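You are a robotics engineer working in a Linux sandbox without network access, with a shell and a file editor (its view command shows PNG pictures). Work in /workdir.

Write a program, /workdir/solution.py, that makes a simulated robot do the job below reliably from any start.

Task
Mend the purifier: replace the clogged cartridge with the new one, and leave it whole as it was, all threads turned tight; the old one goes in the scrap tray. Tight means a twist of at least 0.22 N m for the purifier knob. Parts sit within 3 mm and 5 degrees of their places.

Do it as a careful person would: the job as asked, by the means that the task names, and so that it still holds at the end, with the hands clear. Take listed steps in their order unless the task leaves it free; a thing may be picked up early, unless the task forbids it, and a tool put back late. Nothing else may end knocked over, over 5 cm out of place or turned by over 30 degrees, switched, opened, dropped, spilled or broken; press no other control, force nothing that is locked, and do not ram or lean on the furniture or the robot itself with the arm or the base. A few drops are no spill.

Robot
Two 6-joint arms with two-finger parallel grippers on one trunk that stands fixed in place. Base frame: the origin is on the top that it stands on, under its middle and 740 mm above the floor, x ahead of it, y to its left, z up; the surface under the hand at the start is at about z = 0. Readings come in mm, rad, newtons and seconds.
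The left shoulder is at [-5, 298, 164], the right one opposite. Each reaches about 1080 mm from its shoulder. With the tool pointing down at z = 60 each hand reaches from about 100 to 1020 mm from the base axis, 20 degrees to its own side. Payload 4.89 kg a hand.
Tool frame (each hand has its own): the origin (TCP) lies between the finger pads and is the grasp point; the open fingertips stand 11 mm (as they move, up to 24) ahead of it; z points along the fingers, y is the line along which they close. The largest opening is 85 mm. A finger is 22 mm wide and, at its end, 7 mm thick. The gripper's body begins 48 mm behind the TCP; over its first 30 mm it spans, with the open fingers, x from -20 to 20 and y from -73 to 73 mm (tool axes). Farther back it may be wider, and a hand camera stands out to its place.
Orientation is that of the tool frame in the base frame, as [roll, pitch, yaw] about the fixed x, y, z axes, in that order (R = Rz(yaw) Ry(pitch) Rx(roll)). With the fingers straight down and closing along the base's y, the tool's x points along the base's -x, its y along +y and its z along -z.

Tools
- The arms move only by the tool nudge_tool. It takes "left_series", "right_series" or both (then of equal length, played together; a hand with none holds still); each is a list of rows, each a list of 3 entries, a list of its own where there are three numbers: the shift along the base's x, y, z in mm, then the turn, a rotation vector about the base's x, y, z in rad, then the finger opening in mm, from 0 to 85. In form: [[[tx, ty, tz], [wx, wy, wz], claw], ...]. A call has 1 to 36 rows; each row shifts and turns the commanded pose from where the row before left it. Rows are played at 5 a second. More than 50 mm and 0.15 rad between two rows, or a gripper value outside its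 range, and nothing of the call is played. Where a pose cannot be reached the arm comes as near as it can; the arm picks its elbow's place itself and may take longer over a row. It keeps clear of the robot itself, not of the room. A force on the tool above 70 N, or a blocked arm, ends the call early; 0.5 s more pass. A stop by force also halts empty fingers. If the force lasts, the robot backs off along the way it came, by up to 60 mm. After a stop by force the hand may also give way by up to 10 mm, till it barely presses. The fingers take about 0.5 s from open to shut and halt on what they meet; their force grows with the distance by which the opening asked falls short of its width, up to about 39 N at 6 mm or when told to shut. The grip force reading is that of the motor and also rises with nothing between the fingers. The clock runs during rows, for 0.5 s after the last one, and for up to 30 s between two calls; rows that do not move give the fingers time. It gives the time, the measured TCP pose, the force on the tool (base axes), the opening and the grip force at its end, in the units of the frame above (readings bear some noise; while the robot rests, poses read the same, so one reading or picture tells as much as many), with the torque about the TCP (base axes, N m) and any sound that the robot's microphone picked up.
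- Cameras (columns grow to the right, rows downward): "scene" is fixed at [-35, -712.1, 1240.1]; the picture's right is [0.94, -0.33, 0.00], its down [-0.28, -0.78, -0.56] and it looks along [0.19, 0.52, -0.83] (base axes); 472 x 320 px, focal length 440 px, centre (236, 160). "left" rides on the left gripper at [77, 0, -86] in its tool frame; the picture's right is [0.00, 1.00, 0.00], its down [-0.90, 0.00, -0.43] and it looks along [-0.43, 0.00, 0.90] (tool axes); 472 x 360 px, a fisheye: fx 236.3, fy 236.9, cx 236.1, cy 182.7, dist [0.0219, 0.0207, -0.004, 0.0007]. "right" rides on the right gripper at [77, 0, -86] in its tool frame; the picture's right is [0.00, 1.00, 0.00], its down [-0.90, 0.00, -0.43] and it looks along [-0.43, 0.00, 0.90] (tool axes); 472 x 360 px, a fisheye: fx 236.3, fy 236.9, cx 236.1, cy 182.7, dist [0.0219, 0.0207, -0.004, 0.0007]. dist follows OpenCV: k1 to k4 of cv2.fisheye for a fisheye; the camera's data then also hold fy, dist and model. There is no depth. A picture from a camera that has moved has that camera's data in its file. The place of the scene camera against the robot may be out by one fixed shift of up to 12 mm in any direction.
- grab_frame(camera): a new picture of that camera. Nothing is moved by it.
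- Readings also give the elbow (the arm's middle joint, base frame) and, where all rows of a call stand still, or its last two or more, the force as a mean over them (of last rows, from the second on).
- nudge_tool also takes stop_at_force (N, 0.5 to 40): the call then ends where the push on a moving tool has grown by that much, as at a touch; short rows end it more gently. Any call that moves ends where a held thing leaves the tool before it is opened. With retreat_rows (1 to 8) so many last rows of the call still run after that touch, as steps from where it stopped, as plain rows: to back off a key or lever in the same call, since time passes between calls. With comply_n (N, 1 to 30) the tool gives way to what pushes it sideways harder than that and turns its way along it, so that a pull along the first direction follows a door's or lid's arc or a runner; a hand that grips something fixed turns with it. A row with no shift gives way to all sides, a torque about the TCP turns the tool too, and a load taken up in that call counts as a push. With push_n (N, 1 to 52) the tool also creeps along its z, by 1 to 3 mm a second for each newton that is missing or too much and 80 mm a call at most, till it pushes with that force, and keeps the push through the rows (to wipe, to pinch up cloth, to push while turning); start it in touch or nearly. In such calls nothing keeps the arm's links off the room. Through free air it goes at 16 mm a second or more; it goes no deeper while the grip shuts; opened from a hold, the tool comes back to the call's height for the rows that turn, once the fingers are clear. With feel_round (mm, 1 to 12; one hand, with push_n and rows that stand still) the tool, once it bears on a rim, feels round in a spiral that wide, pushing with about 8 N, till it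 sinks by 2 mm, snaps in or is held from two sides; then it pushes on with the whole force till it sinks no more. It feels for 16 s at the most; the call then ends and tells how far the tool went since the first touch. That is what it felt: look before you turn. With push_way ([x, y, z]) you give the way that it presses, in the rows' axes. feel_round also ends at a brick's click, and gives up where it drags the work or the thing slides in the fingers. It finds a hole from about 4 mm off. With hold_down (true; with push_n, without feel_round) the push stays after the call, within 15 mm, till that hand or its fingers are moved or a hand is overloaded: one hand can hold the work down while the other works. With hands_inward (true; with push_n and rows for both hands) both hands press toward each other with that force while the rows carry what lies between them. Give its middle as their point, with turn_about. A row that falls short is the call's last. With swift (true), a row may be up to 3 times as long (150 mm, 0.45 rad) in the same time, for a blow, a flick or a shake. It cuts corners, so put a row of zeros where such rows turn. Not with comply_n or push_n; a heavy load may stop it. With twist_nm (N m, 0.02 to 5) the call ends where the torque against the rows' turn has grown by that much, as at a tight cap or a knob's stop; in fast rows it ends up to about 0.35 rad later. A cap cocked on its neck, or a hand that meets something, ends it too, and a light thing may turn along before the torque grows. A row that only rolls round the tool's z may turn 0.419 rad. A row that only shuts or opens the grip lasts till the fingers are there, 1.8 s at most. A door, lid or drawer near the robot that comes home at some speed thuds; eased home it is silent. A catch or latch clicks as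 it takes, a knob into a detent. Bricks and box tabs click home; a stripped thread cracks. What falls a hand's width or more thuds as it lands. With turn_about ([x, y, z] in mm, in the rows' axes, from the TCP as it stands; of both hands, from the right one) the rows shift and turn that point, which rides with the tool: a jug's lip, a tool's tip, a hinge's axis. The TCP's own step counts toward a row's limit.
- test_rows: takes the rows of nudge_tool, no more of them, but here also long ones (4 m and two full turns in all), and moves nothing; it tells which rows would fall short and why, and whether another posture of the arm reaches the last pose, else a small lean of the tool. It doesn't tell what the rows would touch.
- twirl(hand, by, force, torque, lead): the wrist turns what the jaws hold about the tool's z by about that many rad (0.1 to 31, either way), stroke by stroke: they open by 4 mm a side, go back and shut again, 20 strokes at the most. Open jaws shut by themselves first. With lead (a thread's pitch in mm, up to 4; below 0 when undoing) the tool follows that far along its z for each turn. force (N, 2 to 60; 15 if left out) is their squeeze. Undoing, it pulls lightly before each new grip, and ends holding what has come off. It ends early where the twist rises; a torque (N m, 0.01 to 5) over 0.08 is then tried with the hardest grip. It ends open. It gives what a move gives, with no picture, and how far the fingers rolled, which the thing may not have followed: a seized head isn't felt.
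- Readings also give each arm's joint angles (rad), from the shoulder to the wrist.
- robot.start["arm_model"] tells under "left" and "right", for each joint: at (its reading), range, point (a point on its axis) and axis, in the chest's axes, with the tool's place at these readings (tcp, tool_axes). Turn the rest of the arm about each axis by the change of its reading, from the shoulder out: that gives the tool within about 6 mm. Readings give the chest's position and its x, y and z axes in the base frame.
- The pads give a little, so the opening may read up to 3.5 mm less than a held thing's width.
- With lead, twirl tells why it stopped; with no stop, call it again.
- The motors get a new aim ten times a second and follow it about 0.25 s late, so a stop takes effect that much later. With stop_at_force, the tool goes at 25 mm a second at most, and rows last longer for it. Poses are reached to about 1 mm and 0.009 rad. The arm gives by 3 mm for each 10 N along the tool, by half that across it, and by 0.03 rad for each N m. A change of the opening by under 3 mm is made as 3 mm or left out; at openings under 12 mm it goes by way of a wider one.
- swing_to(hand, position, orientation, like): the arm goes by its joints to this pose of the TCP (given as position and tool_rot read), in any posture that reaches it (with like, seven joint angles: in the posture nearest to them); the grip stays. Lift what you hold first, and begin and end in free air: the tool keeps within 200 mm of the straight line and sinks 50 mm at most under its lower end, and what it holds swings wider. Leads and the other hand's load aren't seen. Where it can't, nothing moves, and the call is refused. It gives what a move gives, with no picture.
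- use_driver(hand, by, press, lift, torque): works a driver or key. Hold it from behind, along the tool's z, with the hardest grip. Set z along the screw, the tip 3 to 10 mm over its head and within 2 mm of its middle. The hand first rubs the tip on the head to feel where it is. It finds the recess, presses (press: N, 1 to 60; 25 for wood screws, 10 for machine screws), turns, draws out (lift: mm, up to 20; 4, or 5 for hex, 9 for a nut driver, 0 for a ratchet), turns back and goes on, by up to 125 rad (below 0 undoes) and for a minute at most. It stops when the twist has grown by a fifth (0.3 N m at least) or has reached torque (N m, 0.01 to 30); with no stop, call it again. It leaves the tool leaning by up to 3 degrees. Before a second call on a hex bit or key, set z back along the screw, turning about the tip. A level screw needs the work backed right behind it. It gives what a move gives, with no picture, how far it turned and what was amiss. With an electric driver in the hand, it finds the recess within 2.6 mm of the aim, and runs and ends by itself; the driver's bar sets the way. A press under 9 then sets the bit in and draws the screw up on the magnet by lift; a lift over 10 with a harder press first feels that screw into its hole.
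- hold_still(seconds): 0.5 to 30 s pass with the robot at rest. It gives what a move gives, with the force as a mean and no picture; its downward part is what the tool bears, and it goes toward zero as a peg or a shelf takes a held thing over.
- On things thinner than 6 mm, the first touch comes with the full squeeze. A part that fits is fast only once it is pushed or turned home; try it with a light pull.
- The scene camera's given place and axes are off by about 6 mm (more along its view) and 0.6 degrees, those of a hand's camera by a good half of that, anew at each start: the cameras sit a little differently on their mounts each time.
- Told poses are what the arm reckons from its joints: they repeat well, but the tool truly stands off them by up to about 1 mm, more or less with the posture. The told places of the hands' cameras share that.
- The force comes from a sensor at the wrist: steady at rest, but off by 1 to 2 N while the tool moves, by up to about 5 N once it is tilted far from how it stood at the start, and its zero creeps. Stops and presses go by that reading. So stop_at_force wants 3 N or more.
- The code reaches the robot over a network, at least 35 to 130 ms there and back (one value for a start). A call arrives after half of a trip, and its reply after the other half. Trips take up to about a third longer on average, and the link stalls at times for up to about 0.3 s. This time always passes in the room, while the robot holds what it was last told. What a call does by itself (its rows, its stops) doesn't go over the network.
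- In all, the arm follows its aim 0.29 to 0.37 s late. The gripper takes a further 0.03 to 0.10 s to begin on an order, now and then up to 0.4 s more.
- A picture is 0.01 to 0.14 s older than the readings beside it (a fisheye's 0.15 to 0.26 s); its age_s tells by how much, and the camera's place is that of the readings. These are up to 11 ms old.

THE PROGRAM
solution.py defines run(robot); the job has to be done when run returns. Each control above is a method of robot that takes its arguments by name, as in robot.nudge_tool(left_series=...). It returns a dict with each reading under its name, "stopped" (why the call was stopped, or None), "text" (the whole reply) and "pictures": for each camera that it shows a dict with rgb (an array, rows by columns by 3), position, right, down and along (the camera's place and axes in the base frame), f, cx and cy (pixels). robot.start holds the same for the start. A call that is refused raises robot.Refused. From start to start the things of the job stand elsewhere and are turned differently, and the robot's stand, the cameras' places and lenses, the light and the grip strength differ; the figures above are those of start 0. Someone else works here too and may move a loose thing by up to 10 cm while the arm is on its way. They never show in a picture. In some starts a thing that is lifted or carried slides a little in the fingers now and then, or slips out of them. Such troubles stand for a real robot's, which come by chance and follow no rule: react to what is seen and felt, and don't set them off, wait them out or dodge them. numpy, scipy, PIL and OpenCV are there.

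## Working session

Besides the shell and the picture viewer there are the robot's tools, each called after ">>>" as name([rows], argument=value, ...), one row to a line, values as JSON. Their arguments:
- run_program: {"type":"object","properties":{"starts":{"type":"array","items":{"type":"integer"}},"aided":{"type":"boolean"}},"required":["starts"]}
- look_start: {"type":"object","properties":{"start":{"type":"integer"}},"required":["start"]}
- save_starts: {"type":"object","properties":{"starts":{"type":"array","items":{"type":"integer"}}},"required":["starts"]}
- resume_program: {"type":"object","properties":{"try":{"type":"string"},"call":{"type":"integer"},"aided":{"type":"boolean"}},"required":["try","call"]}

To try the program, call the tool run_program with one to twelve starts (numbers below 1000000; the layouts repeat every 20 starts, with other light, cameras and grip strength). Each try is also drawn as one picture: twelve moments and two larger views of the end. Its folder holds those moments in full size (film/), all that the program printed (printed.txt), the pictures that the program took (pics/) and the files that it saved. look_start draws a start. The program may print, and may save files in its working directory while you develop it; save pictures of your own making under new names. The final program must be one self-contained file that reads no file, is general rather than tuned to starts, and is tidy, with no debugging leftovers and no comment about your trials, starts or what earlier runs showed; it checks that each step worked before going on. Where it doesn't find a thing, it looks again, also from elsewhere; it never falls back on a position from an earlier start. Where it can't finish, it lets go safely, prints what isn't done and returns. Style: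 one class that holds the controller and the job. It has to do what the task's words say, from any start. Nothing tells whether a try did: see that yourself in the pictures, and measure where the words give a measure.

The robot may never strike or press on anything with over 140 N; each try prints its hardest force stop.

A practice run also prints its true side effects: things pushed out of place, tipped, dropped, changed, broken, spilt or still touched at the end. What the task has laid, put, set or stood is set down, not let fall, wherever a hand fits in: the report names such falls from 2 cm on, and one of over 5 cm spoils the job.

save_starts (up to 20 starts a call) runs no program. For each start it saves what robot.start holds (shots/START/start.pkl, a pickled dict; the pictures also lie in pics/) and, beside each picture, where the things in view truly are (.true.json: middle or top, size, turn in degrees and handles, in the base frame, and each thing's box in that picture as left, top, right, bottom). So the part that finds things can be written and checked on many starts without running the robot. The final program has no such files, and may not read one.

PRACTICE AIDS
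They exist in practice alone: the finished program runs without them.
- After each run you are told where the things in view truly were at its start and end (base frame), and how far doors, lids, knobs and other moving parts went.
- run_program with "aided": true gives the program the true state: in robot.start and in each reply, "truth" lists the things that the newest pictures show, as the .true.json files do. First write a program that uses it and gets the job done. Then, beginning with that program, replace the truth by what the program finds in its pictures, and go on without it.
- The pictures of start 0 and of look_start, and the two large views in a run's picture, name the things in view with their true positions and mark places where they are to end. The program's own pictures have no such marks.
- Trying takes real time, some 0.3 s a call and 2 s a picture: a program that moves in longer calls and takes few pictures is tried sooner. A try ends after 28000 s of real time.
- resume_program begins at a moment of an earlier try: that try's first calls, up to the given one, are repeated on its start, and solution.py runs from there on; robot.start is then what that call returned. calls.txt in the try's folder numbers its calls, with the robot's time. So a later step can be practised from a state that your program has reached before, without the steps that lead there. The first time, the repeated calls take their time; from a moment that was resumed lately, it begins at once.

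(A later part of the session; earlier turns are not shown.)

```bash
cd /workdir; wc -l dev/src/*; ls runs | tail -30
```

```text
   78 dev/src/a_head.py
  160 dev/src/b_arms.py
  191 dev/src/c_vision.py
  207 dev/src/d_finding.py
  125 dev/src/e_maps.py
  265 dev/src/f_handling.py
  192 dev/src/g_job.py
    4 dev/src/y_run.py
 1222 total
017_start18
017_start19
017_start3
017_start7
018_start13
019_start13
020_start20
020_start21
020_start22
020_start23
020_start24
020_start25
020_start26
020_start27
020_start28
020_start29
020_start30
020_start31
021_start22
021_start24
021_start28
021_start29
021_start30
021_start32
021_start33
021_start34
021_start35
021_start36
021_start37
021_start38
```

```bash
cd /workdir; cat dev/src/a_head.py dev/src/b_arms.py
```

```text
"""Replace the cartridge of a counter-top water purifier.

One hand undoes the knob, sets knob and housing aside, takes the clogged cartridge to the scrap
tray, fits the new one and closes the purifier again, while the other arm waits out of the way.
Everything is found with the hand camera, by fitting the outlines of the known shapes. A part that
slips from the fingers is looked for, stood up and taken again.

Lengths are in mm and angles in rad. A stance of the hand is [x, y, z, yaw, pitch]; the pose of a
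part is its middle and the axis toward its top.
"""
from contextlib import suppress
from itertools import islice, product
from types import SimpleNamespace as Record

import cv2
import numpy as np
from scipy.spatial.transform import Rotation

X, Y, Z = np.eye(3)
RISE = np.array([0.0, 0.0, 1.0, 0.0, 0.0])
STILL = [0.0, 0.0, 0.0]
SIDES = {'left': 1, 'right': -1}

# The loose parts. A shape is a stack of circles (height over the part's middle, radius) in the
# part's colour, and core is the half length of what lies between two shapes; seat is the height of
# the part's middle in the purifier; hold is where the TCP takes it, over its middle; holed is the end
# (1 top, -1 bottom) that has a small hole in it, or 0 where both ends are alike.
CAPS = [[(41, 20.2), (47.5, 20.7)], [(-47.5, 20.7), (-41, 20.2)]]
PARTS = {
    'knob': Record(radius=18, height=20, seat=142, hold=15, colour='dark', core=0, holed=-1,
                   shapes=[[(-10, 16.3), (3.7, 18.2), (10, 12.6)]]),
    'housing': Record(radius=29, height=108, seat=78, hold=38, colour='blue', core=0, holed=1,
                      shapes=[[(-54, 28.8), (50.7, 28.8), (54, 25.9)]]),
    'clogged cartridge': Record(radius=21, height=95, seat=71.5, hold=38, colour='olive', core=41, holed=0,
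                                shapes=CAPS),
    'new cartridge': Record(radius=21, height=95, seat=71.5, hold=38, colour='green', core=41, holed=0,
                            shapes=CAPS),
}
KNOB, HOUSING, OLD, NEW = PARTS

PITCHES = (0, -0.3, 0.3, -0.55, 0.55, -0.8, 0.8)
ROD_TOP = 141
LEAD = 1.25
TWIST = 0.38
FOOT = Record(radius=63, top=24)
TRAY = Record(half=np.array([75, 65]), rim=30, floor=4)
LEAFLET = Record(half=210, depth=193, height=265)
WOOD = np.array([200.0, 170.0, 120.0])

# Upright columns (x, y, radius, top) round what is in the way. The purifier's are given from its
# axis, with x toward the spout: foot, collar, rod, lugs, valve block and spout.
PURIFIER = ([(0, 0, FOOT.radius, FOOT.top), (0, 0, 37, 35), (0, 0, 4, ROD_TOP), (0, 72, 11, 8), (0, -72, 11, 8),
             (70, 0, 14, 28), (88, 0, 14, 28), (82, 25, 10, 22)]
            + [(92 + 1.5 * i, -7.5 * i, 6, 153) for i in range(11)])
MAST = [(-10, 0, 60, 90), (-25, 0, 30, 900), (35, 15, 34, 118), (35, -15, 34, 118)]

# The underside of a ball as thick as the arm.
BOWL = np.array([(x, y, -np.sqrt(55 ** 2 - x ** 2 - y ** 2)) for x, y in product(range(-48, 49, 12), repeat=2) if np.hypot(x, y) < 55])

# The cells of the table's maps.
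CELL = 4.0
GRID = np.stack(np.meshgrid(np.arange(-300, 1000, CELL), np.arange(-800, 800, CELL), indexing='ij'), axis=-1)


class PurifierJob:
    def __init__(self, robot):
        self.robot = robot
        self.state = robot.start
        self.hand = 'left'
        self.claw = 85.0
        chest, axes = np.array(self.state['chest position']), np.array(self.state['chest axes'])
        self.bases = {hand: (chest + self.state['arm_model'][hand]['point'][0] @ axes)[:2] for hand in SIDES}
        self.mount = np.zeros(6)
        self.table = np.zeros(GRID.shape[:2], bool)
        self.centre = self.spout = self.tray = self.leaflet = self.held = self.round = None
        self.poses, self.last_places = {}, {}
        self.shunned = []

    # ------------------------------------------------------------------ geometry

    @staticmethod
    def turn(vector):
        return cv2.Rodrigues(np.asarray(vector, float))[0]

    @staticmethod
    def wrap(angle):
        return (angle + np.pi) % (2 * np.pi) - np.pi

    @staticmethod
    def level(angle):
        return np.array([np.cos(angle), np.sin(angle), 0.0])

    @staticmethod
    def apart(first, second):
        """The distance between two places, seen from above."""
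        return np.linalg.norm(first[..., :2] - second[..., :2], axis=-1)

    @staticmethod
    def ring(axis, count):
        """Unit vectors evenly round an axis."""
        first = np.cross(axis, Y if abs(axis[1]) < 0.8 else X)
        first /= np.linalg.norm(first)
        angles = np.arange(count)[:, None] * 2 * np.pi / count
        return np.cos(angles) * first + np.sin(angles) * np.cross(axis, first)

    def orientation(self, stance):
        return self.turn(stance[3] * Z) @ self.turn(stance[4] * Y) @ np.diag([-1.0, 1.0, -1.0])

    def heading(self, wrist):
        """The direction of the arm's plane when the wrist is over this place."""
        x, y = wrist[:2] - self.bases[self.hand]
        return np.arctan2(y, x) + SIDES[self.hand] * np.arcsin(134 / max(np.hypot(x, y), 134))

    def posture(self, stance):
        """Points along the left arm in a stance, from the wrist to the elbow, and whether the arm can take it."""
        base, forward = self.bases['left'], self.orientation(stance)[:, 2]
        wrist = stance[:3] - 242 * forward
        heading = self.heading(wrist)
        ahead, across = self.level(heading), self.level(heading + np.pi / 2)
        link = np.cross(forward, across)
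        bend = wrist - 100 * link / np.linalg.norm(link)
        out, up = (bend[:2] - base) @ ahead[:2], bend[2] - 164
        span = np.clip(np.hypot(out, up), 205, 805)
        lift = np.arctan2(up, out) + np.arccos((425 ** 2 + span ** 2 - 392 ** 2) / (2 * 425 * span))
        elbow = np.r_[base, 164] + 425 * (np.cos(lift) * ahead + np.sin(lift) * Z)
        arm = np.vstack([wrist, np.linspace(bend, bend + 127 * across, 3)[:2], np.linspace(bend + 127 * across, elbow, 9)])
        in_range = out > 20 and 205 < span < 805 and abs(stance[3] - heading) < 2.85 - abs(stance[4]) / 2
        off_walls = arm[:, 1].max() < base[1] + 85 and arm[:, 0].max() < 660
        shoulder_free = all((pose.middle[:2] - base) @ ahead[:2] > 95 for pose in self.poses.values()
                            if pose.middle[2] > 40 and self.apart(pose.middle, base) < 250)
        return np.vstack([arm, bend + 175 * across]), in_range and off_walls and shoulder_free

    @staticmethod
    def hand_boxes(opening):
        """The gripper as boxes in the tool frame (low and high corner); body and camera come last."""
        half = opening / 2
        tip = np.sqrt(57 ** 2 - (half - 5) ** 2) - 32
        finger = [((-11, half, tip - 20), (11, half + 8, tip)),
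                  ((-11, half, tip - 40), (11, half + 14, tip - 20)),
                  ((-18, half - 2, tip - 62), (18, half + 24, tip - 38)),
                  ((-19, min(half, 22), -64), (19, half + 31, min(tip - 52, -44)))]
        mirrored = [((low[0], -high[1], low[2]), (high[0], -low[1], high[2])) for low, high in finger]
        span = 63 + 0.12 * opening
        return finger + mirrored + [((-20, -span, -78), (20, span, -62)),
                                    ((-40, -48, -190), (40, 48, -72)), ((40, -16, -120), (98, 16, -83))]

    @staticmethod
    def box_points(box, spacing):
        sides = [np.linspace(low, high, int((high - low) / spacing) + 2) for low, high in zip(*box)]
        points = np.stack(np.meshgrid(*sides), axis=-1).reshape(-1, 3)
        return points[np.sum((points == box[0]) | (points == box[1]), axis=1) >= 1]

    # ------------------------------------------------------------------ moving the arm

    def reading(self, name):
        return np.array(self.state[f'{self.hand}_{name}'], float)

    def tool(self):
        """The TCP and the tool's axes."""
        return self.reading('position'), Rotation.from_euler('xyz', self.reading('tool_rot')).as_matrix()

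    def stance(self):
        """The hand's stance; its yaw runs on past a half turn, as the wrist does."""
        position, rotation = self.tool()
        joints = self.reading('joint angles')
        rough = SIDES[self.hand] * (joints[6] - joints[0])
        yaw = rough + self.wrap(np.arctan2(-rotation[0, 1], rotation[1, 1]) - rough)
        return np.r_[position, yaw, np.arctan2(rotation[2, 0], -rotation[2, 2])]

    def moves(self, stances):
        """The shifts and turns that lead from where the tool is through these stances."""
        position, rotation = self.tool()
        for stance in stances:
            aim = self.orientation(stance)
            yield stance[:3] - position, Rotation.from_matrix(aim @ rotation.T).as_rotvec()
            position, rotation = stance[:3], aim

    def series(self, moves):
        return {f'{self.hand}_series': [[list(map(float, shift)), list(map(float, turn)), float(self.claw)] for shift, turn in moves]}

    def can_reach(self, stance):
        """Ask the robot whether it could come down into a stance, clear of its own body."""
        way = np.linspace(self.stance(), stance, 5)
        way[:, 2] = stance[2] + 150
        text = self.robot.test_rows(**self.series(self.moves([*way, stance - 8 * RISE])))['text']
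        return str(len(way) + 1) not in text.partition('(')[0]

    def play(self, moves, **options):
        """Play rows of (shift, turn) and tell why they were stopped, if they were."""
        self.state = self.robot.nudge_tool(**self.series(moves), **options)
        stop = self.state['stopped'] or ''
        if self.held and ('left the tool' in stop or self.reading('grip_width') < 14):
            name, pose, self.held = self.held.name, self.held_pose(), None
            self.last_places[name] = pose.middle - 50 * pose.axis
            raise RuntimeError(f'the {name} slipped from the fingers')
        return stop

    def pause(self, rows, **options):
        return self.play([(STILL, STILL)] * rows, **options)

    def grip(self, opening):
        self.claw = min(opening, 85.0)
        self.pause(3)

    def follow(self, stances, step, touch=None):
        """Move through these stances, step mm a row. With touch (N), tell whether the hand met something."""
        path = [self.stance()]
        for goal in stances:
            change = goal - path[-1]
            count = int(max(np.linalg.norm(change[:3]) / step, np.linalg.norm(change[3:]) / 0.12)) + 1
            path.extend(np.linspace(path[-1], goal, count + 1)[1:])
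        for first in range(1, len(path), 36):
            leg = path[first:first + 36]
            stop = self.play(self.moves(leg), **({'stop_at_force': touch} if touch else {}))
            if stop and touch:
                return True
            if stop or np.linalg.norm((self.stance() - leg[-1]) * [1, 1, 1, 80, 80]) > 8:
                raise RuntimeError(f'the arm did not get where it was sent ({stop or "it fell short"})')
        return False

    def settle(self, stance):
        """Make the last small step to a stance, until the readings agree with it."""
        for _ in range(3):
            if np.linalg.norm((self.stance() - stance) * [1, 1, 0.3, 20, 100]) > 0.6:
                self.follow([stance], 10)

    def fold_away(self, hand):
        """Draw an arm up and in, with its shoulder turned back from the table."""
        working, self.hand = self.hand, hand
        start, side = self.stance(), SIDES[hand]
        heading = self.heading(start)
        out = (start[:2] - self.bases[hand]) @ self.level(heading)[:2]
        legs = np.vstack([np.linspace([heading, out, start[2] + 30], [heading, 260, 620], 4),
                          np.linspace([heading, 260, 620], [-0.8 * side, 200, 700], 6)[1:]])
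        self.follow([np.r_[self.bases[hand] + (out * self.level(angle) + 134 * self.level(angle - side * np.pi / 2))[:2],
                           height, angle, 0] for angle, out, height in legs], 40)
        self.hand = working
```

```bash
cd /workdir; cat dev/src/c_vision.py dev/src/d_finding.py
```

```text
    # ------------------------------------------------------------------ cameras

    @staticmethod
    def balanced(picture):
        """A picture's colours, scaled so that the wooden top always looks the same."""
        rgb = picture['rgb'].astype(np.float32)
        red, green, blue = cv2.split(rgb)
        warm = (green > 1.06 * blue) & (red > green) & (green > 0.55 * red) & (green > 60)
        if np.mean(warm & (red < 250)) > 0.02:
            gain = (WOOD / WOOD[1]) / np.median(rgb[warm & (red < 250)] / green[warm & (red < 250), None], axis=0)
            rgb *= (np.clip(gain, 0.65, 1.4) * WOOD[1] / np.median(green[warm])).astype(np.float32)
        rgb[..., 0] = np.where(red < 250, rgb[..., 0], np.maximum(rgb[..., 0], WOOD[0] / WOOD[1] * rgb[..., 1]))
        return rgb

    def make_view(self, picture):
        """A hand camera's picture with its colours sorted and the own fingers masked."""
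        left, _, right = np.linalg.svd(np.column_stack([picture[k] for k in ('right', 'down', 'along')]))
        rgb, held = self.balanced(picture), {self.held.name: self.held_pose()} if self.held else {}
        view = Record(lens=picture, origin=np.array(picture['position']), axes=left @ right, rgb=rgb, held=held)
        red, green, blue = cv2.split(cv2.GaussianBlur(rgb, (0, 0), 0.7))
        bright, dim = np.maximum(np.maximum(red, green), blue), np.minimum(np.minimum(red, green), blue)
        view.shade = {'blue': blue - red, 'green': np.minimum(green - red, green - blue), 'dark': -bright,
                      'olive': green - 1.4 * red}
        view.mask = {
            'blue': (blue > 1.08 * red + 12) & (blue > 1.04 * green + 5),
            'green': (red < 0.92 * green - 3) & (blue < 0.92 * green - 3) & (green - red > 0.58 * (green - blue)),
            'olive': (red < 0.98 * green - 1) & (blue < 0.85 * green - 4) & (green - red < 0.58 * (green - blue)),
            'dark': (bright < 135) & (bright - dim < np.where(bright < 100, 42, 25)),
            'red': (red > 2.1 * green + 10) & (red > 2.1 * blue + 10),
            'white': (red > 90) & (blue > 0.72 * red) & (blue > 0.8 * green) & (red > 0.8 * blue),
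            'wood': (red > 80) & (green > 0.76 * red) & (green < red) & (blue > 0.38 * red) & (blue < 0.8 * green),
        }
        rows, columns = np.indices(rgb.shape[:2])
        blind = (np.hypot(columns - picture['cx'], rows - picture['cy']) > 258).astype(np.uint8)
        position, rotation = self.tool()
        for box in self.hand_boxes(self.reading('grip_width'))[:-2]:
            pixels = self.project(view, position + self.box_points(box, 10) @ rotation.T)
            cv2.fillConvexPoly(blind, cv2.convexHull(np.round(pixels).astype(np.int32)), 1)
        view.clear = cv2.dilate(blind, np.ones((5, 5), np.uint8)) == 0
        return view

    def camera(self, view, change=np.zeros(6)):
        """The camera's place and axes, with the correction of its mount."""
        mount = self.mount + change
        return view.origin + view.axes @ mount[:3], view.axes @ self.turn(mount[3:])

    @staticmethod
    def distortion(lens, angle):
        return 1 + sum(k * angle ** (2 * i + 2) for i, k in enumerate(lens['dist']))

    def project(self, view, points, change=np.zeros(6)):
        origin, axes = self.camera(view, change)
        local, lens = (points - origin) @ axes, view.lens
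        off = np.hypot(local[..., 0], local[..., 1]) + 1e-9
        angle = np.minimum(np.arctan2(off, local[..., 2]), 1.6)
        scale = angle * self.distortion(lens, angle) / off
        return local[..., :2] * scale[..., None] * [lens['f'], lens['fy']] + [lens['cx'], lens['cy']]

    def unproject(self, view, pixels, height):
        """Where the rays through these pixels meet a level plane."""
        origin, axes = self.camera(view)
        lens = view.lens
        flat = (pixels - np.array([lens['cx'], lens['cy']])) / [lens['f'], lens['fy']]
        off = angle = np.linalg.norm(flat, axis=-1, keepdims=True) + 1e-9
        for _ in range(6):
            angle = off / self.distortion(lens, angle)
        rays = np.concatenate([flat / off * np.sin(angle), np.cos(angle)], axis=-1) @ axes.T
        return origin + rays * (height - origin[2]) / np.minimum(rays[..., 2:], -0.05)

    @staticmethod
    def sample(image, pixels):
        pixels = np.asarray(pixels, np.float32)
        grid = pixels.reshape(-1, 1, 2) if pixels.ndim == 2 else pixels
        values = cv2.remap(image.astype(np.float32, copy=False), grid, None, cv2.INTER_LINEAR)
        return values.reshape(pixels.shape[:-1] + image.shape[2:])

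    # ------------------------------------------------------------------ outlines of the parts

    @staticmethod
    def pierces(origin, points, middle, axis, radius, half):
        """Whether the lines of sight to these points pass through a cylinder."""
        start, rays = origin - middle, points - origin
        rise = rays @ axis + 1e-9
        ends = np.sort((np.array([[-half], [half]]) - start @ axis) / rise, axis=0)
        first, last = np.maximum(ends[0], 0), np.minimum(ends[1], 1)
        start, rays = start - (start @ axis) * axis, rays - rise[:, None] * axis
        nearest = np.clip(-(rays @ start) / (np.sum(rays ** 2, axis=1) + 1e-9), first, last)
        return (first < last) & (np.linalg.norm(start + nearest[:, None] * rays, axis=1) < radius)

    def outline(self, view, name, pose):
        """The points of a part's outline in a view, their pixels and normals, and which are in sight."""
        part, origin = PARTS[name], self.camera(view)[0]
        ring = self.ring(pose.axis, 48)
        sight = (pose.middle - origin) / np.linalg.norm(pose.middle - origin)
        plane = self.ring(sight, 4)[:2].T
        points, normals = [], []
        for shape in part.shapes:
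            corners = np.vstack([pose.middle + height * pose.axis + radius * ring for height, radius in shape])
            flat = (corners - origin) @ plane / np.maximum((corners - origin) @ sight, 1)[:, None]
            hull = corners[cv2.convexHull((1000 * flat).astype(np.float32), returnPoints=False)[:, 0]]
            loop = np.vstack([hull, hull[:1]])
            way = np.r_[0, np.cumsum(np.linalg.norm(np.diff(self.project(view, loop), axis=0), axis=1))]
            stops = np.linspace(0, way[-1], 72, endpoint=False)
            loop = np.column_stack([np.interp(stops, way, loop[:, i]) for i in range(3)])
            pixels = self.project(view, loop)
            normal = (np.roll(pixels, -1, axis=0) - np.roll(pixels, 1, axis=0))[:, ::-1] * [1, -1]
            normal *= np.sign(np.sum(normal * (pixels - pixels.mean(axis=0))))
            points.append(loop)
            normals.append(normal / (np.linalg.norm(normal, axis=1, keepdims=True) + 1e-9))
        points, normals = np.vstack(points), np.vstack(normals)
        seen = self.in_sight(view, name, pose, points)
        return Record(points=points[seen], pixels=self.project(view, points[seen]), normals=normals[seen], share=seen.mean())

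    def in_sight(self, view, name, pose, points):
        """Which points of a part are hidden neither by the fingers, the purifier nor any part."""
        solids = [(other.middle, other.axis, PARTS[key].radius + 1, PARTS[key].height / 2 - 1)
                  for key, other in {**self.poses, **view.held}.items()
                  if key != name and not (name == HOUSING and PARTS[key].core and self.on_rod(other))]
        if PARTS[name].core:
            solids.append((pose.middle, pose.axis, PARTS[name].radius - 1.5, PARTS[name].core))
        if self.centre is not None:
            solids += [(self.centre + 12 * Z, Z, 62, 11), (self.centre + 28 * Z, Z, 37, 9)]
        seen = self.sample(view.clear, self.project(view, points)) > 0.99
        for solid in solids:
            seen &= ~self.pierces(self.camera(view)[0], points, *solid)
        return seen

    def filled(self, view, name, pose):
        """The share of a part's coloured shapes that shows the colour, of what is in sight.
        It is nil for a lying cartridge that would have bare table between its caps."""
        core = pose.middle + np.linspace(-0.6, 0.6, 6)[:, None] * PARTS[name].core * pose.axis
        if PARTS[name].core and abs(pose.axis[2]) < 0.5 and self.sample(view.mask['wood'], self.project(view, core)).mean() > 0.6:
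            return 0.0
        ring = self.ring(pose.axis, 12)
        points = np.vstack([pose.middle + height * pose.axis + 0.72 * PARTS[name].radius * ring
                            for shape in PARTS[name].shapes for height in np.linspace(shape[0][0], shape[-1][0], 5)[1:-1]])
        seen = self.in_sight(view, name, pose, points)
        return self.sample(view.mask[PARTS[name].colour], self.project(view, points))[seen].sum() / max(seen.sum(), 1)

    def edges(self, view, name, outline, reach):
        """How far out along each normal the part's colour ends in the picture, and whether it does."""
        colour = PARTS[name].colour
        steps = np.arange(-reach - 1.5, reach + 1.6, 0.5)
        lines = outline.pixels[:, None] + steps[:, None] * outline.normals[:, None]
        shade = self.sample(view.shade[colour], lines)
        inside = self.sample(view.mask[colour], lines)
        fall = shade[:, :-4] - shade[:, 4:]
        backed = np.maximum(inside[:, :-4], inside[:, 1:-3]) > 0.3
        merit = np.where(backed, 1.0, 0.35) * fall * np.exp(-0.5 * (steps[2:-2] / reach) ** 2)
        best, index = np.clip(merit.argmax(axis=1), 1, fall.shape[1] - 2), np.arange(len(fall))
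        before, peak, after = (fall[index, best + i] for i in (-1, 0, 1))
        fine = np.clip(0.25 * (after - before) / np.maximum(2 * peak - before - after, 1e-3), -0.5, 0.5)
        return steps[2:-2][best] + fine, peak > 9

    def agreement(self, view, name, pose):
        """The share of the visible outline that the picture bears out, and the share that is visible."""
        outline = self.outline(view, name, pose)
        if len(outline.points) < 12:
            return 0.0, 0.0
        offset, found = self.edges(view, name, outline, 3)
        inside, outside = (self.sample(view.mask[PARTS[name].colour], outline.pixels + step * outline.normals) for step in (-1.5, 3))
        return np.mean((found & (np.abs(offset) < 1.5)) * (0.6 + 0.4 * inside) - 0.7 * outside), outline.share

    def fit(self, views, name, pose, shifts, tilts=(), mount=(), reaches=(10, 6, 4, 2.5, 2.5)):
        """Fit a part's pose to the views. Each of shifts, tilts and mount lists the ways in which
        the middle, the axis and the camera's mount are free, scaled to how far they may be off."""
        ways = np.array([np.r_[way, np.zeros(9)] for way in shifts] + [np.r_[STILL, way, np.zeros(6)] for way in tilts]
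                        + [np.r_[np.zeros(6), way] for way in mount])
        total = np.zeros(len(ways))
        for reach in reaches:
            system, error = np.eye(len(ways)), -total
            for view in views:
                outline = self.outline(view, name, pose)
                if len(outline.points) < 12:
                    continue
                offset, found = self.edges(view, name, outline, reach)
                slopes = []
                for way in 1e-3 * ways:
                    moved = outline.points + way[:3] + np.cross(way[3:6], outline.points - pose.middle)
                    slopes.append(1e3 * np.sum((self.project(view, moved, way[6:]) - outline.pixels) * outline.normals, axis=1))
                slopes = np.array(slopes)
                weight = found / (1 + (offset / (0.35 * reach)) ** 2)
                system += (slopes * weight) @ slopes.T
                error = error + (slopes * weight) @ offset
            step = np.linalg.solve(system, error)
            total += step
            change = step @ ways
            pose = Record(middle=pose.middle + change[:3], axis=self.turn(change[3:6]) @ pose.axis)
            self.mount = self.mount + change[6:]
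        return pose

    # ------------------------------------------------------------------ finding the parts

    def look(self):
        """Take a picture once the hand is at rest."""
        self.pause(1)
        return self.make_view(self.robot.grab_frame(camera=self.hand)['pictures'][self.hand])

    def seated(self, name):
        return Record(middle=self.centre + PARTS[name].seat * Z, axis=Z)

    def on_rod(self, pose):
        return self.apart(pose.middle, self.centre) < 8 and pose.axis[2] > 0.95

    def floor(self, place):
        """The height of what a part rests on at a place."""
        return FOOT.top if self.apart(place, self.centre) < FOOT.radius else TRAY.floor * self.in_tray(place)

    @staticmethod
    def depth(name, axis):
        """How far a part reaches below its middle."""
        return PARTS[name].height / 2 * abs(axis[2]) + PARTS[name].radius * np.hypot(*axis[:2])

    def refine(self, views, name, pose):
        """Fit a pose within the freedom that its way of resting leaves."""
        if self.on_rod(pose):
            return self.fit(views, name, pose, [0.5 * X, 0.5 * Y, 8 * Z])
        if abs(pose.axis[2]) > 0.99:
            return self.fit(views, name, pose, [20 * X, 20 * Y])
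        reach = PARTS[name].height / 2
        propped = (self.apart(pose.middle, self.centre) < FOOT.radius + reach
                   or self.in_tray(pose.middle, -reach) and not self.in_tray(pose.middle, reach))
        play = 8 if propped else 1
        return self.fit(views, name, pose, [20 * X, 20 * Y, play * Z], [0.4 * Z, 0.03 * play * np.cross(pose.axis, Z)])

    @staticmethod
    def patches(view, colour, least):
        """The middles of the patches of a colour that have at least so many pixels."""
        _, _, sizes, middles = cv2.connectedComponentsWithStats((view.mask[colour] & view.clear).astype(np.uint8))
        return middles[1:][sizes[1:, cv2.CC_STAT_AREA] >= least]

    def guesses(self, view, name):
        """Poses that could account for the patches of a part's colour in a view."""
        part = PARTS[name]
        cap = part.core and part.core + 4
        ways = [(Z, up) for up in ((cap,) if cap else np.array([0, 0.15, 0.3]) * part.height)]
        ways += [(self.level(angle), cap) for angle in np.arange(16) * np.pi / 8]
        poses = [Record(middle=self.seated(name).middle + lift * Z, axis=Z) for lift in (0, 11)]
        for pixel in self.patches(view, part.colour, 25):
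            for (axis, along), floor in product(ways, (0, TRAY.floor, FOOT.top)):
                middle = self.unproject(view, pixel, floor + self.depth(name, axis) + along * axis[2]) - along * axis
                if abs(self.floor(middle) - floor) < 1:
                    poses.append(Record(middle=middle, axis=axis))
        return [pose for pose in poses if self.is_open(pose.middle) and self.filled(view, name, pose) > 0.2]

    def merit(self, view, name, pose):
        """How well a view bears out a pose, from 0 to 1; None where too little of the part is in sight."""
        score, share = self.agreement(view, name, pose)
        return score * min(1.0, 1.4 * self.filled(view, name, pose)) * (0.8 + 0.2 * share) if share > 0.4 else None

    def is_possible(self, name, pose):
        """Whether a part could rest like this: not sunk into the table or the purifier, nor in the air."""
        if self.on_rod(pose):
            return -4 < pose.middle[2] - PARTS[name].seat < 25
        lowest = pose.middle[2] - self.depth(name, pose.axis)
        return self.is_open(pose.middle) and self.apart(pose.middle, self.centre) > 35 and -8 < lowest - self.floor(pose.middle) < 35

    def hole_contrast(self, view, name, pose):
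        """The brightness of the middle of the end that faces the camera, against that round it;
        None where that end is not seen well enough."""
        origin, ring = self.camera(view)[0], self.ring(pose.axis, 8)
        face = pose.middle + np.sign((origin - pose.middle) @ pose.axis) * PARTS[name].height / 2 * pose.axis
        facing = (origin - face) @ (face - pose.middle) / (PARTS[name].height / 2)
        if 330 * facing < np.sum((origin - face) ** 2) or not self.in_sight(view, name, pose, face + 10 * ring).all():
            return None
        light, spots = cv2.GaussianBlur(view.rgb.max(axis=2), (0, 0), 1.2), face + np.vstack([STILL, 2 * ring, 4 * ring])
        around = np.sort(self.sample(light, self.project(view, spots[:, None] + 7 * ring)))[:, 1]
        return np.min(self.sample(light, self.project(view, spots)) / around)

    def right_way_up(self, view, name, pose):
        """Turn a pose end for end where the hole in one end of the part shows that it lies the other way."""
        contrast = self.hole_contrast(view, name, pose) if PARTS[name].holed and not self.on_rod(pose) else None
        if contrast is None:
            return pose
        toward = np.sign((self.camera(view)[0] - pose.middle) @ pose.axis)
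        sign = toward * PARTS[name].holed * (1 if contrast < 0.7 else -1)
        return self.refine([view], name, Record(middle=pose.middle, axis=sign * pose.axis))

    def detect(self, views, name, least=0.3):
        """The pose of a part that the views bear out best, if they show the part. One that lies is
        taken to have toppled with its top away from where it last was."""
        best = None
        for guess in [guess for view in views[-3:] for guess in self.guesses(view, name)]:
            pose = self.refine(views, name, guess)
            merits = [merit for view in views if (merit := self.merit(view, name, pose)) is not None]
            merit = np.mean(merits or [0]) - 0.15 * (pose.axis[2] < 0.95)
            if merit > least and self.is_possible(name, pose):
                best, least = pose, merit
        if best and best.axis[2] < 0.5 and (best.middle - self.last_places.get(name, best.middle))[:2] @ best.axis[:2] < 0:
            best.axis = -best.axis
        return best

    def coarseness(self, view, place):
        """How far along the table one pixel of a view reaches at a place."""
        sight = self.camera(view)[0] - place
        return sight @ sight / (view.lens['f'] * max(sight[2], 1))

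    def track(self, view, name):
        """Bring a part's pose up to date, as far as the view is sharp enough; tell whether it shows the part."""
        known = self.poses.get(name)
        pose = known and self.refine([view], name, known)
        merit = self.merit(view, name, pose) if pose else 0
        if merit is None:
            return False
        if merit < 0.35 or not self.is_possible(name, pose):
            pose = self.detect([view], name, 0.5 if known else 0.3)
        if not pose:
            return False
        coarseness = self.coarseness(view, pose.middle)
        if not known and coarseness > 3.5:
            return False
        if not known or coarseness < 1.5 or self.apart(known.middle, pose.middle) > 5 * coarseness:
            self.poses[name] = self.right_way_up(view, name, pose)
            self.last_places[name] = pose.middle - 50 * self.poses[name].axis
        return True

    def observe(self):
        """Look, and follow up all that may have moved. Gives the names of the loose parts in sight."""
        view = self.look()
        if self.held:
            self.track_held(view)
        self.track_tray(view)
        self.table |= self.top_view([view], 'wood', 0) > 0.5
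        return [name for name in PARTS if not (self.held and self.held.name == name) and self.track(view, name)]

    def grasp(self, name, pose, stance):
        """How a part lies in the tool frame once the fingers, which centre it, have closed."""
        rotation = self.orientation(stance)
        middle, axis = (pose.middle - stance[:3]) @ rotation * [1, 0, 1], pose.axis @ rotation * [1, 0, 1]
        return Record(name=name, middle=middle, axis=axis / np.linalg.norm(axis))

    def carried(self, held, stance):
        """The pose of a part that is held so, in a stance."""
        rotation = self.orientation(stance)
        return Record(middle=stance[:3] + rotation @ held.middle, axis=rotation @ held.axis)

    def held_pose(self):
        return self.carried(self.held, self.stance())

    def track_held(self, view):
        """See whether the held part has slid in the fingers."""
        name, known = self.held.name, self.held_pose()
        poses = [self.fit([view], name, Record(middle=known.middle - slide * Z, axis=known.axis),
                          [0.7 * X, 0.7 * Y, 2 * Z], [0.03 * self.tool()[1][:, 1]])
                 for slide in (0, 4, 9, 15, 22) if slide < 0.55 * self.depth(name, known.axis)]
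        self.held = self.grasp(name, max(poses, key=lambda pose: self.agreement(view, name, pose)[0]), self.stance())

    def lookouts(self, first):
        """Stances high over the table from which to search, beginning with those near a place."""
        places = np.array([(x, y) for x in (220, 430) for y in (-330, -110, 110, 330)])
        places = np.vstack([first[:2], places[self.apart(places, first) > 60]])
        for swing, place in product((0, 1.6, -1.6), places[np.argsort(self.apart(places, first))]):
            stances = (np.r_[place, height, self.heading(place) + swing, 0] for height in (340, 280, 220))
            yield from islice((stance for stance in stances if self.posture(stance)[1]), 1)

    def search(self, name):
        """Look from one lookout after another until a part is seen. Until the hand has got hold of
        something, a new search goes on with the same round."""
        self.round = self.round or self.lookouts(self.stance())
        for stance in self.round:
            self.travel(stance)
            if name in self.observe():
                return
        raise LookupError(f'the {name} is nowhere to be seen')

    def locate(self, name):
        if name not in self.poses:
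            self.search(name)
        return self.poses[name]

    def find_purifier(self):
        """Find the purifier by its housing. Views from all round give its axis and the camera's mount."""
        views, sightings = [], []
        for stance in self.lookouts(np.array([220.0, -110.0])):
            self.travel(stance)
            views.append(self.look())
            for pixel in self.patches(views[-1], 'blue', 150):
                guess = Record(middle=self.unproject(views[-1], pixel, PARTS[HOUSING].seat), axis=Z)
                pose = self.fit(views[-1:], HOUSING, guess, [20 * X, 20 * Y])
                if (self.merit(views[-1], HOUSING, pose) or 0) > 0.4:
                    sightings.append(pose)
            votes = [sum(self.apart(one.middle, other.middle) < 15 for other in sightings) for one in sightings]
            if len(views) >= 6 and max(votes, default=0) > 1:
                break
        else:
            raise LookupError('the purifier is nowhere to be seen')
        pose = sightings[np.argmax(votes)]
        self.centre = pose.middle * [1, 1, 0]
        self.poses = {name: self.seated(name) for name in (KNOB, HOUSING, OLD)}
        for height, swing in ((340, 1.6), (210, 1.6), (210, -1.6), (340, -1.6), (340, 0), (210, 0)):
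            self.follow([np.r_[self.centre[:2], height, self.heading(self.centre) + swing, 0]], 45)
            views.append(self.look())
        for _ in range(2):
            pose = self.fit(views[-6:], HOUSING, pose, [20 * X, 20 * Y], mount=np.diag([4, 4, 4, 0.008, 0.008, 0.008]))
            self.centre = pose.middle * [1, 1, 0]
            self.poses = {name: self.seated(name) for name in (KNOB, HOUSING, OLD)}
        return views
```

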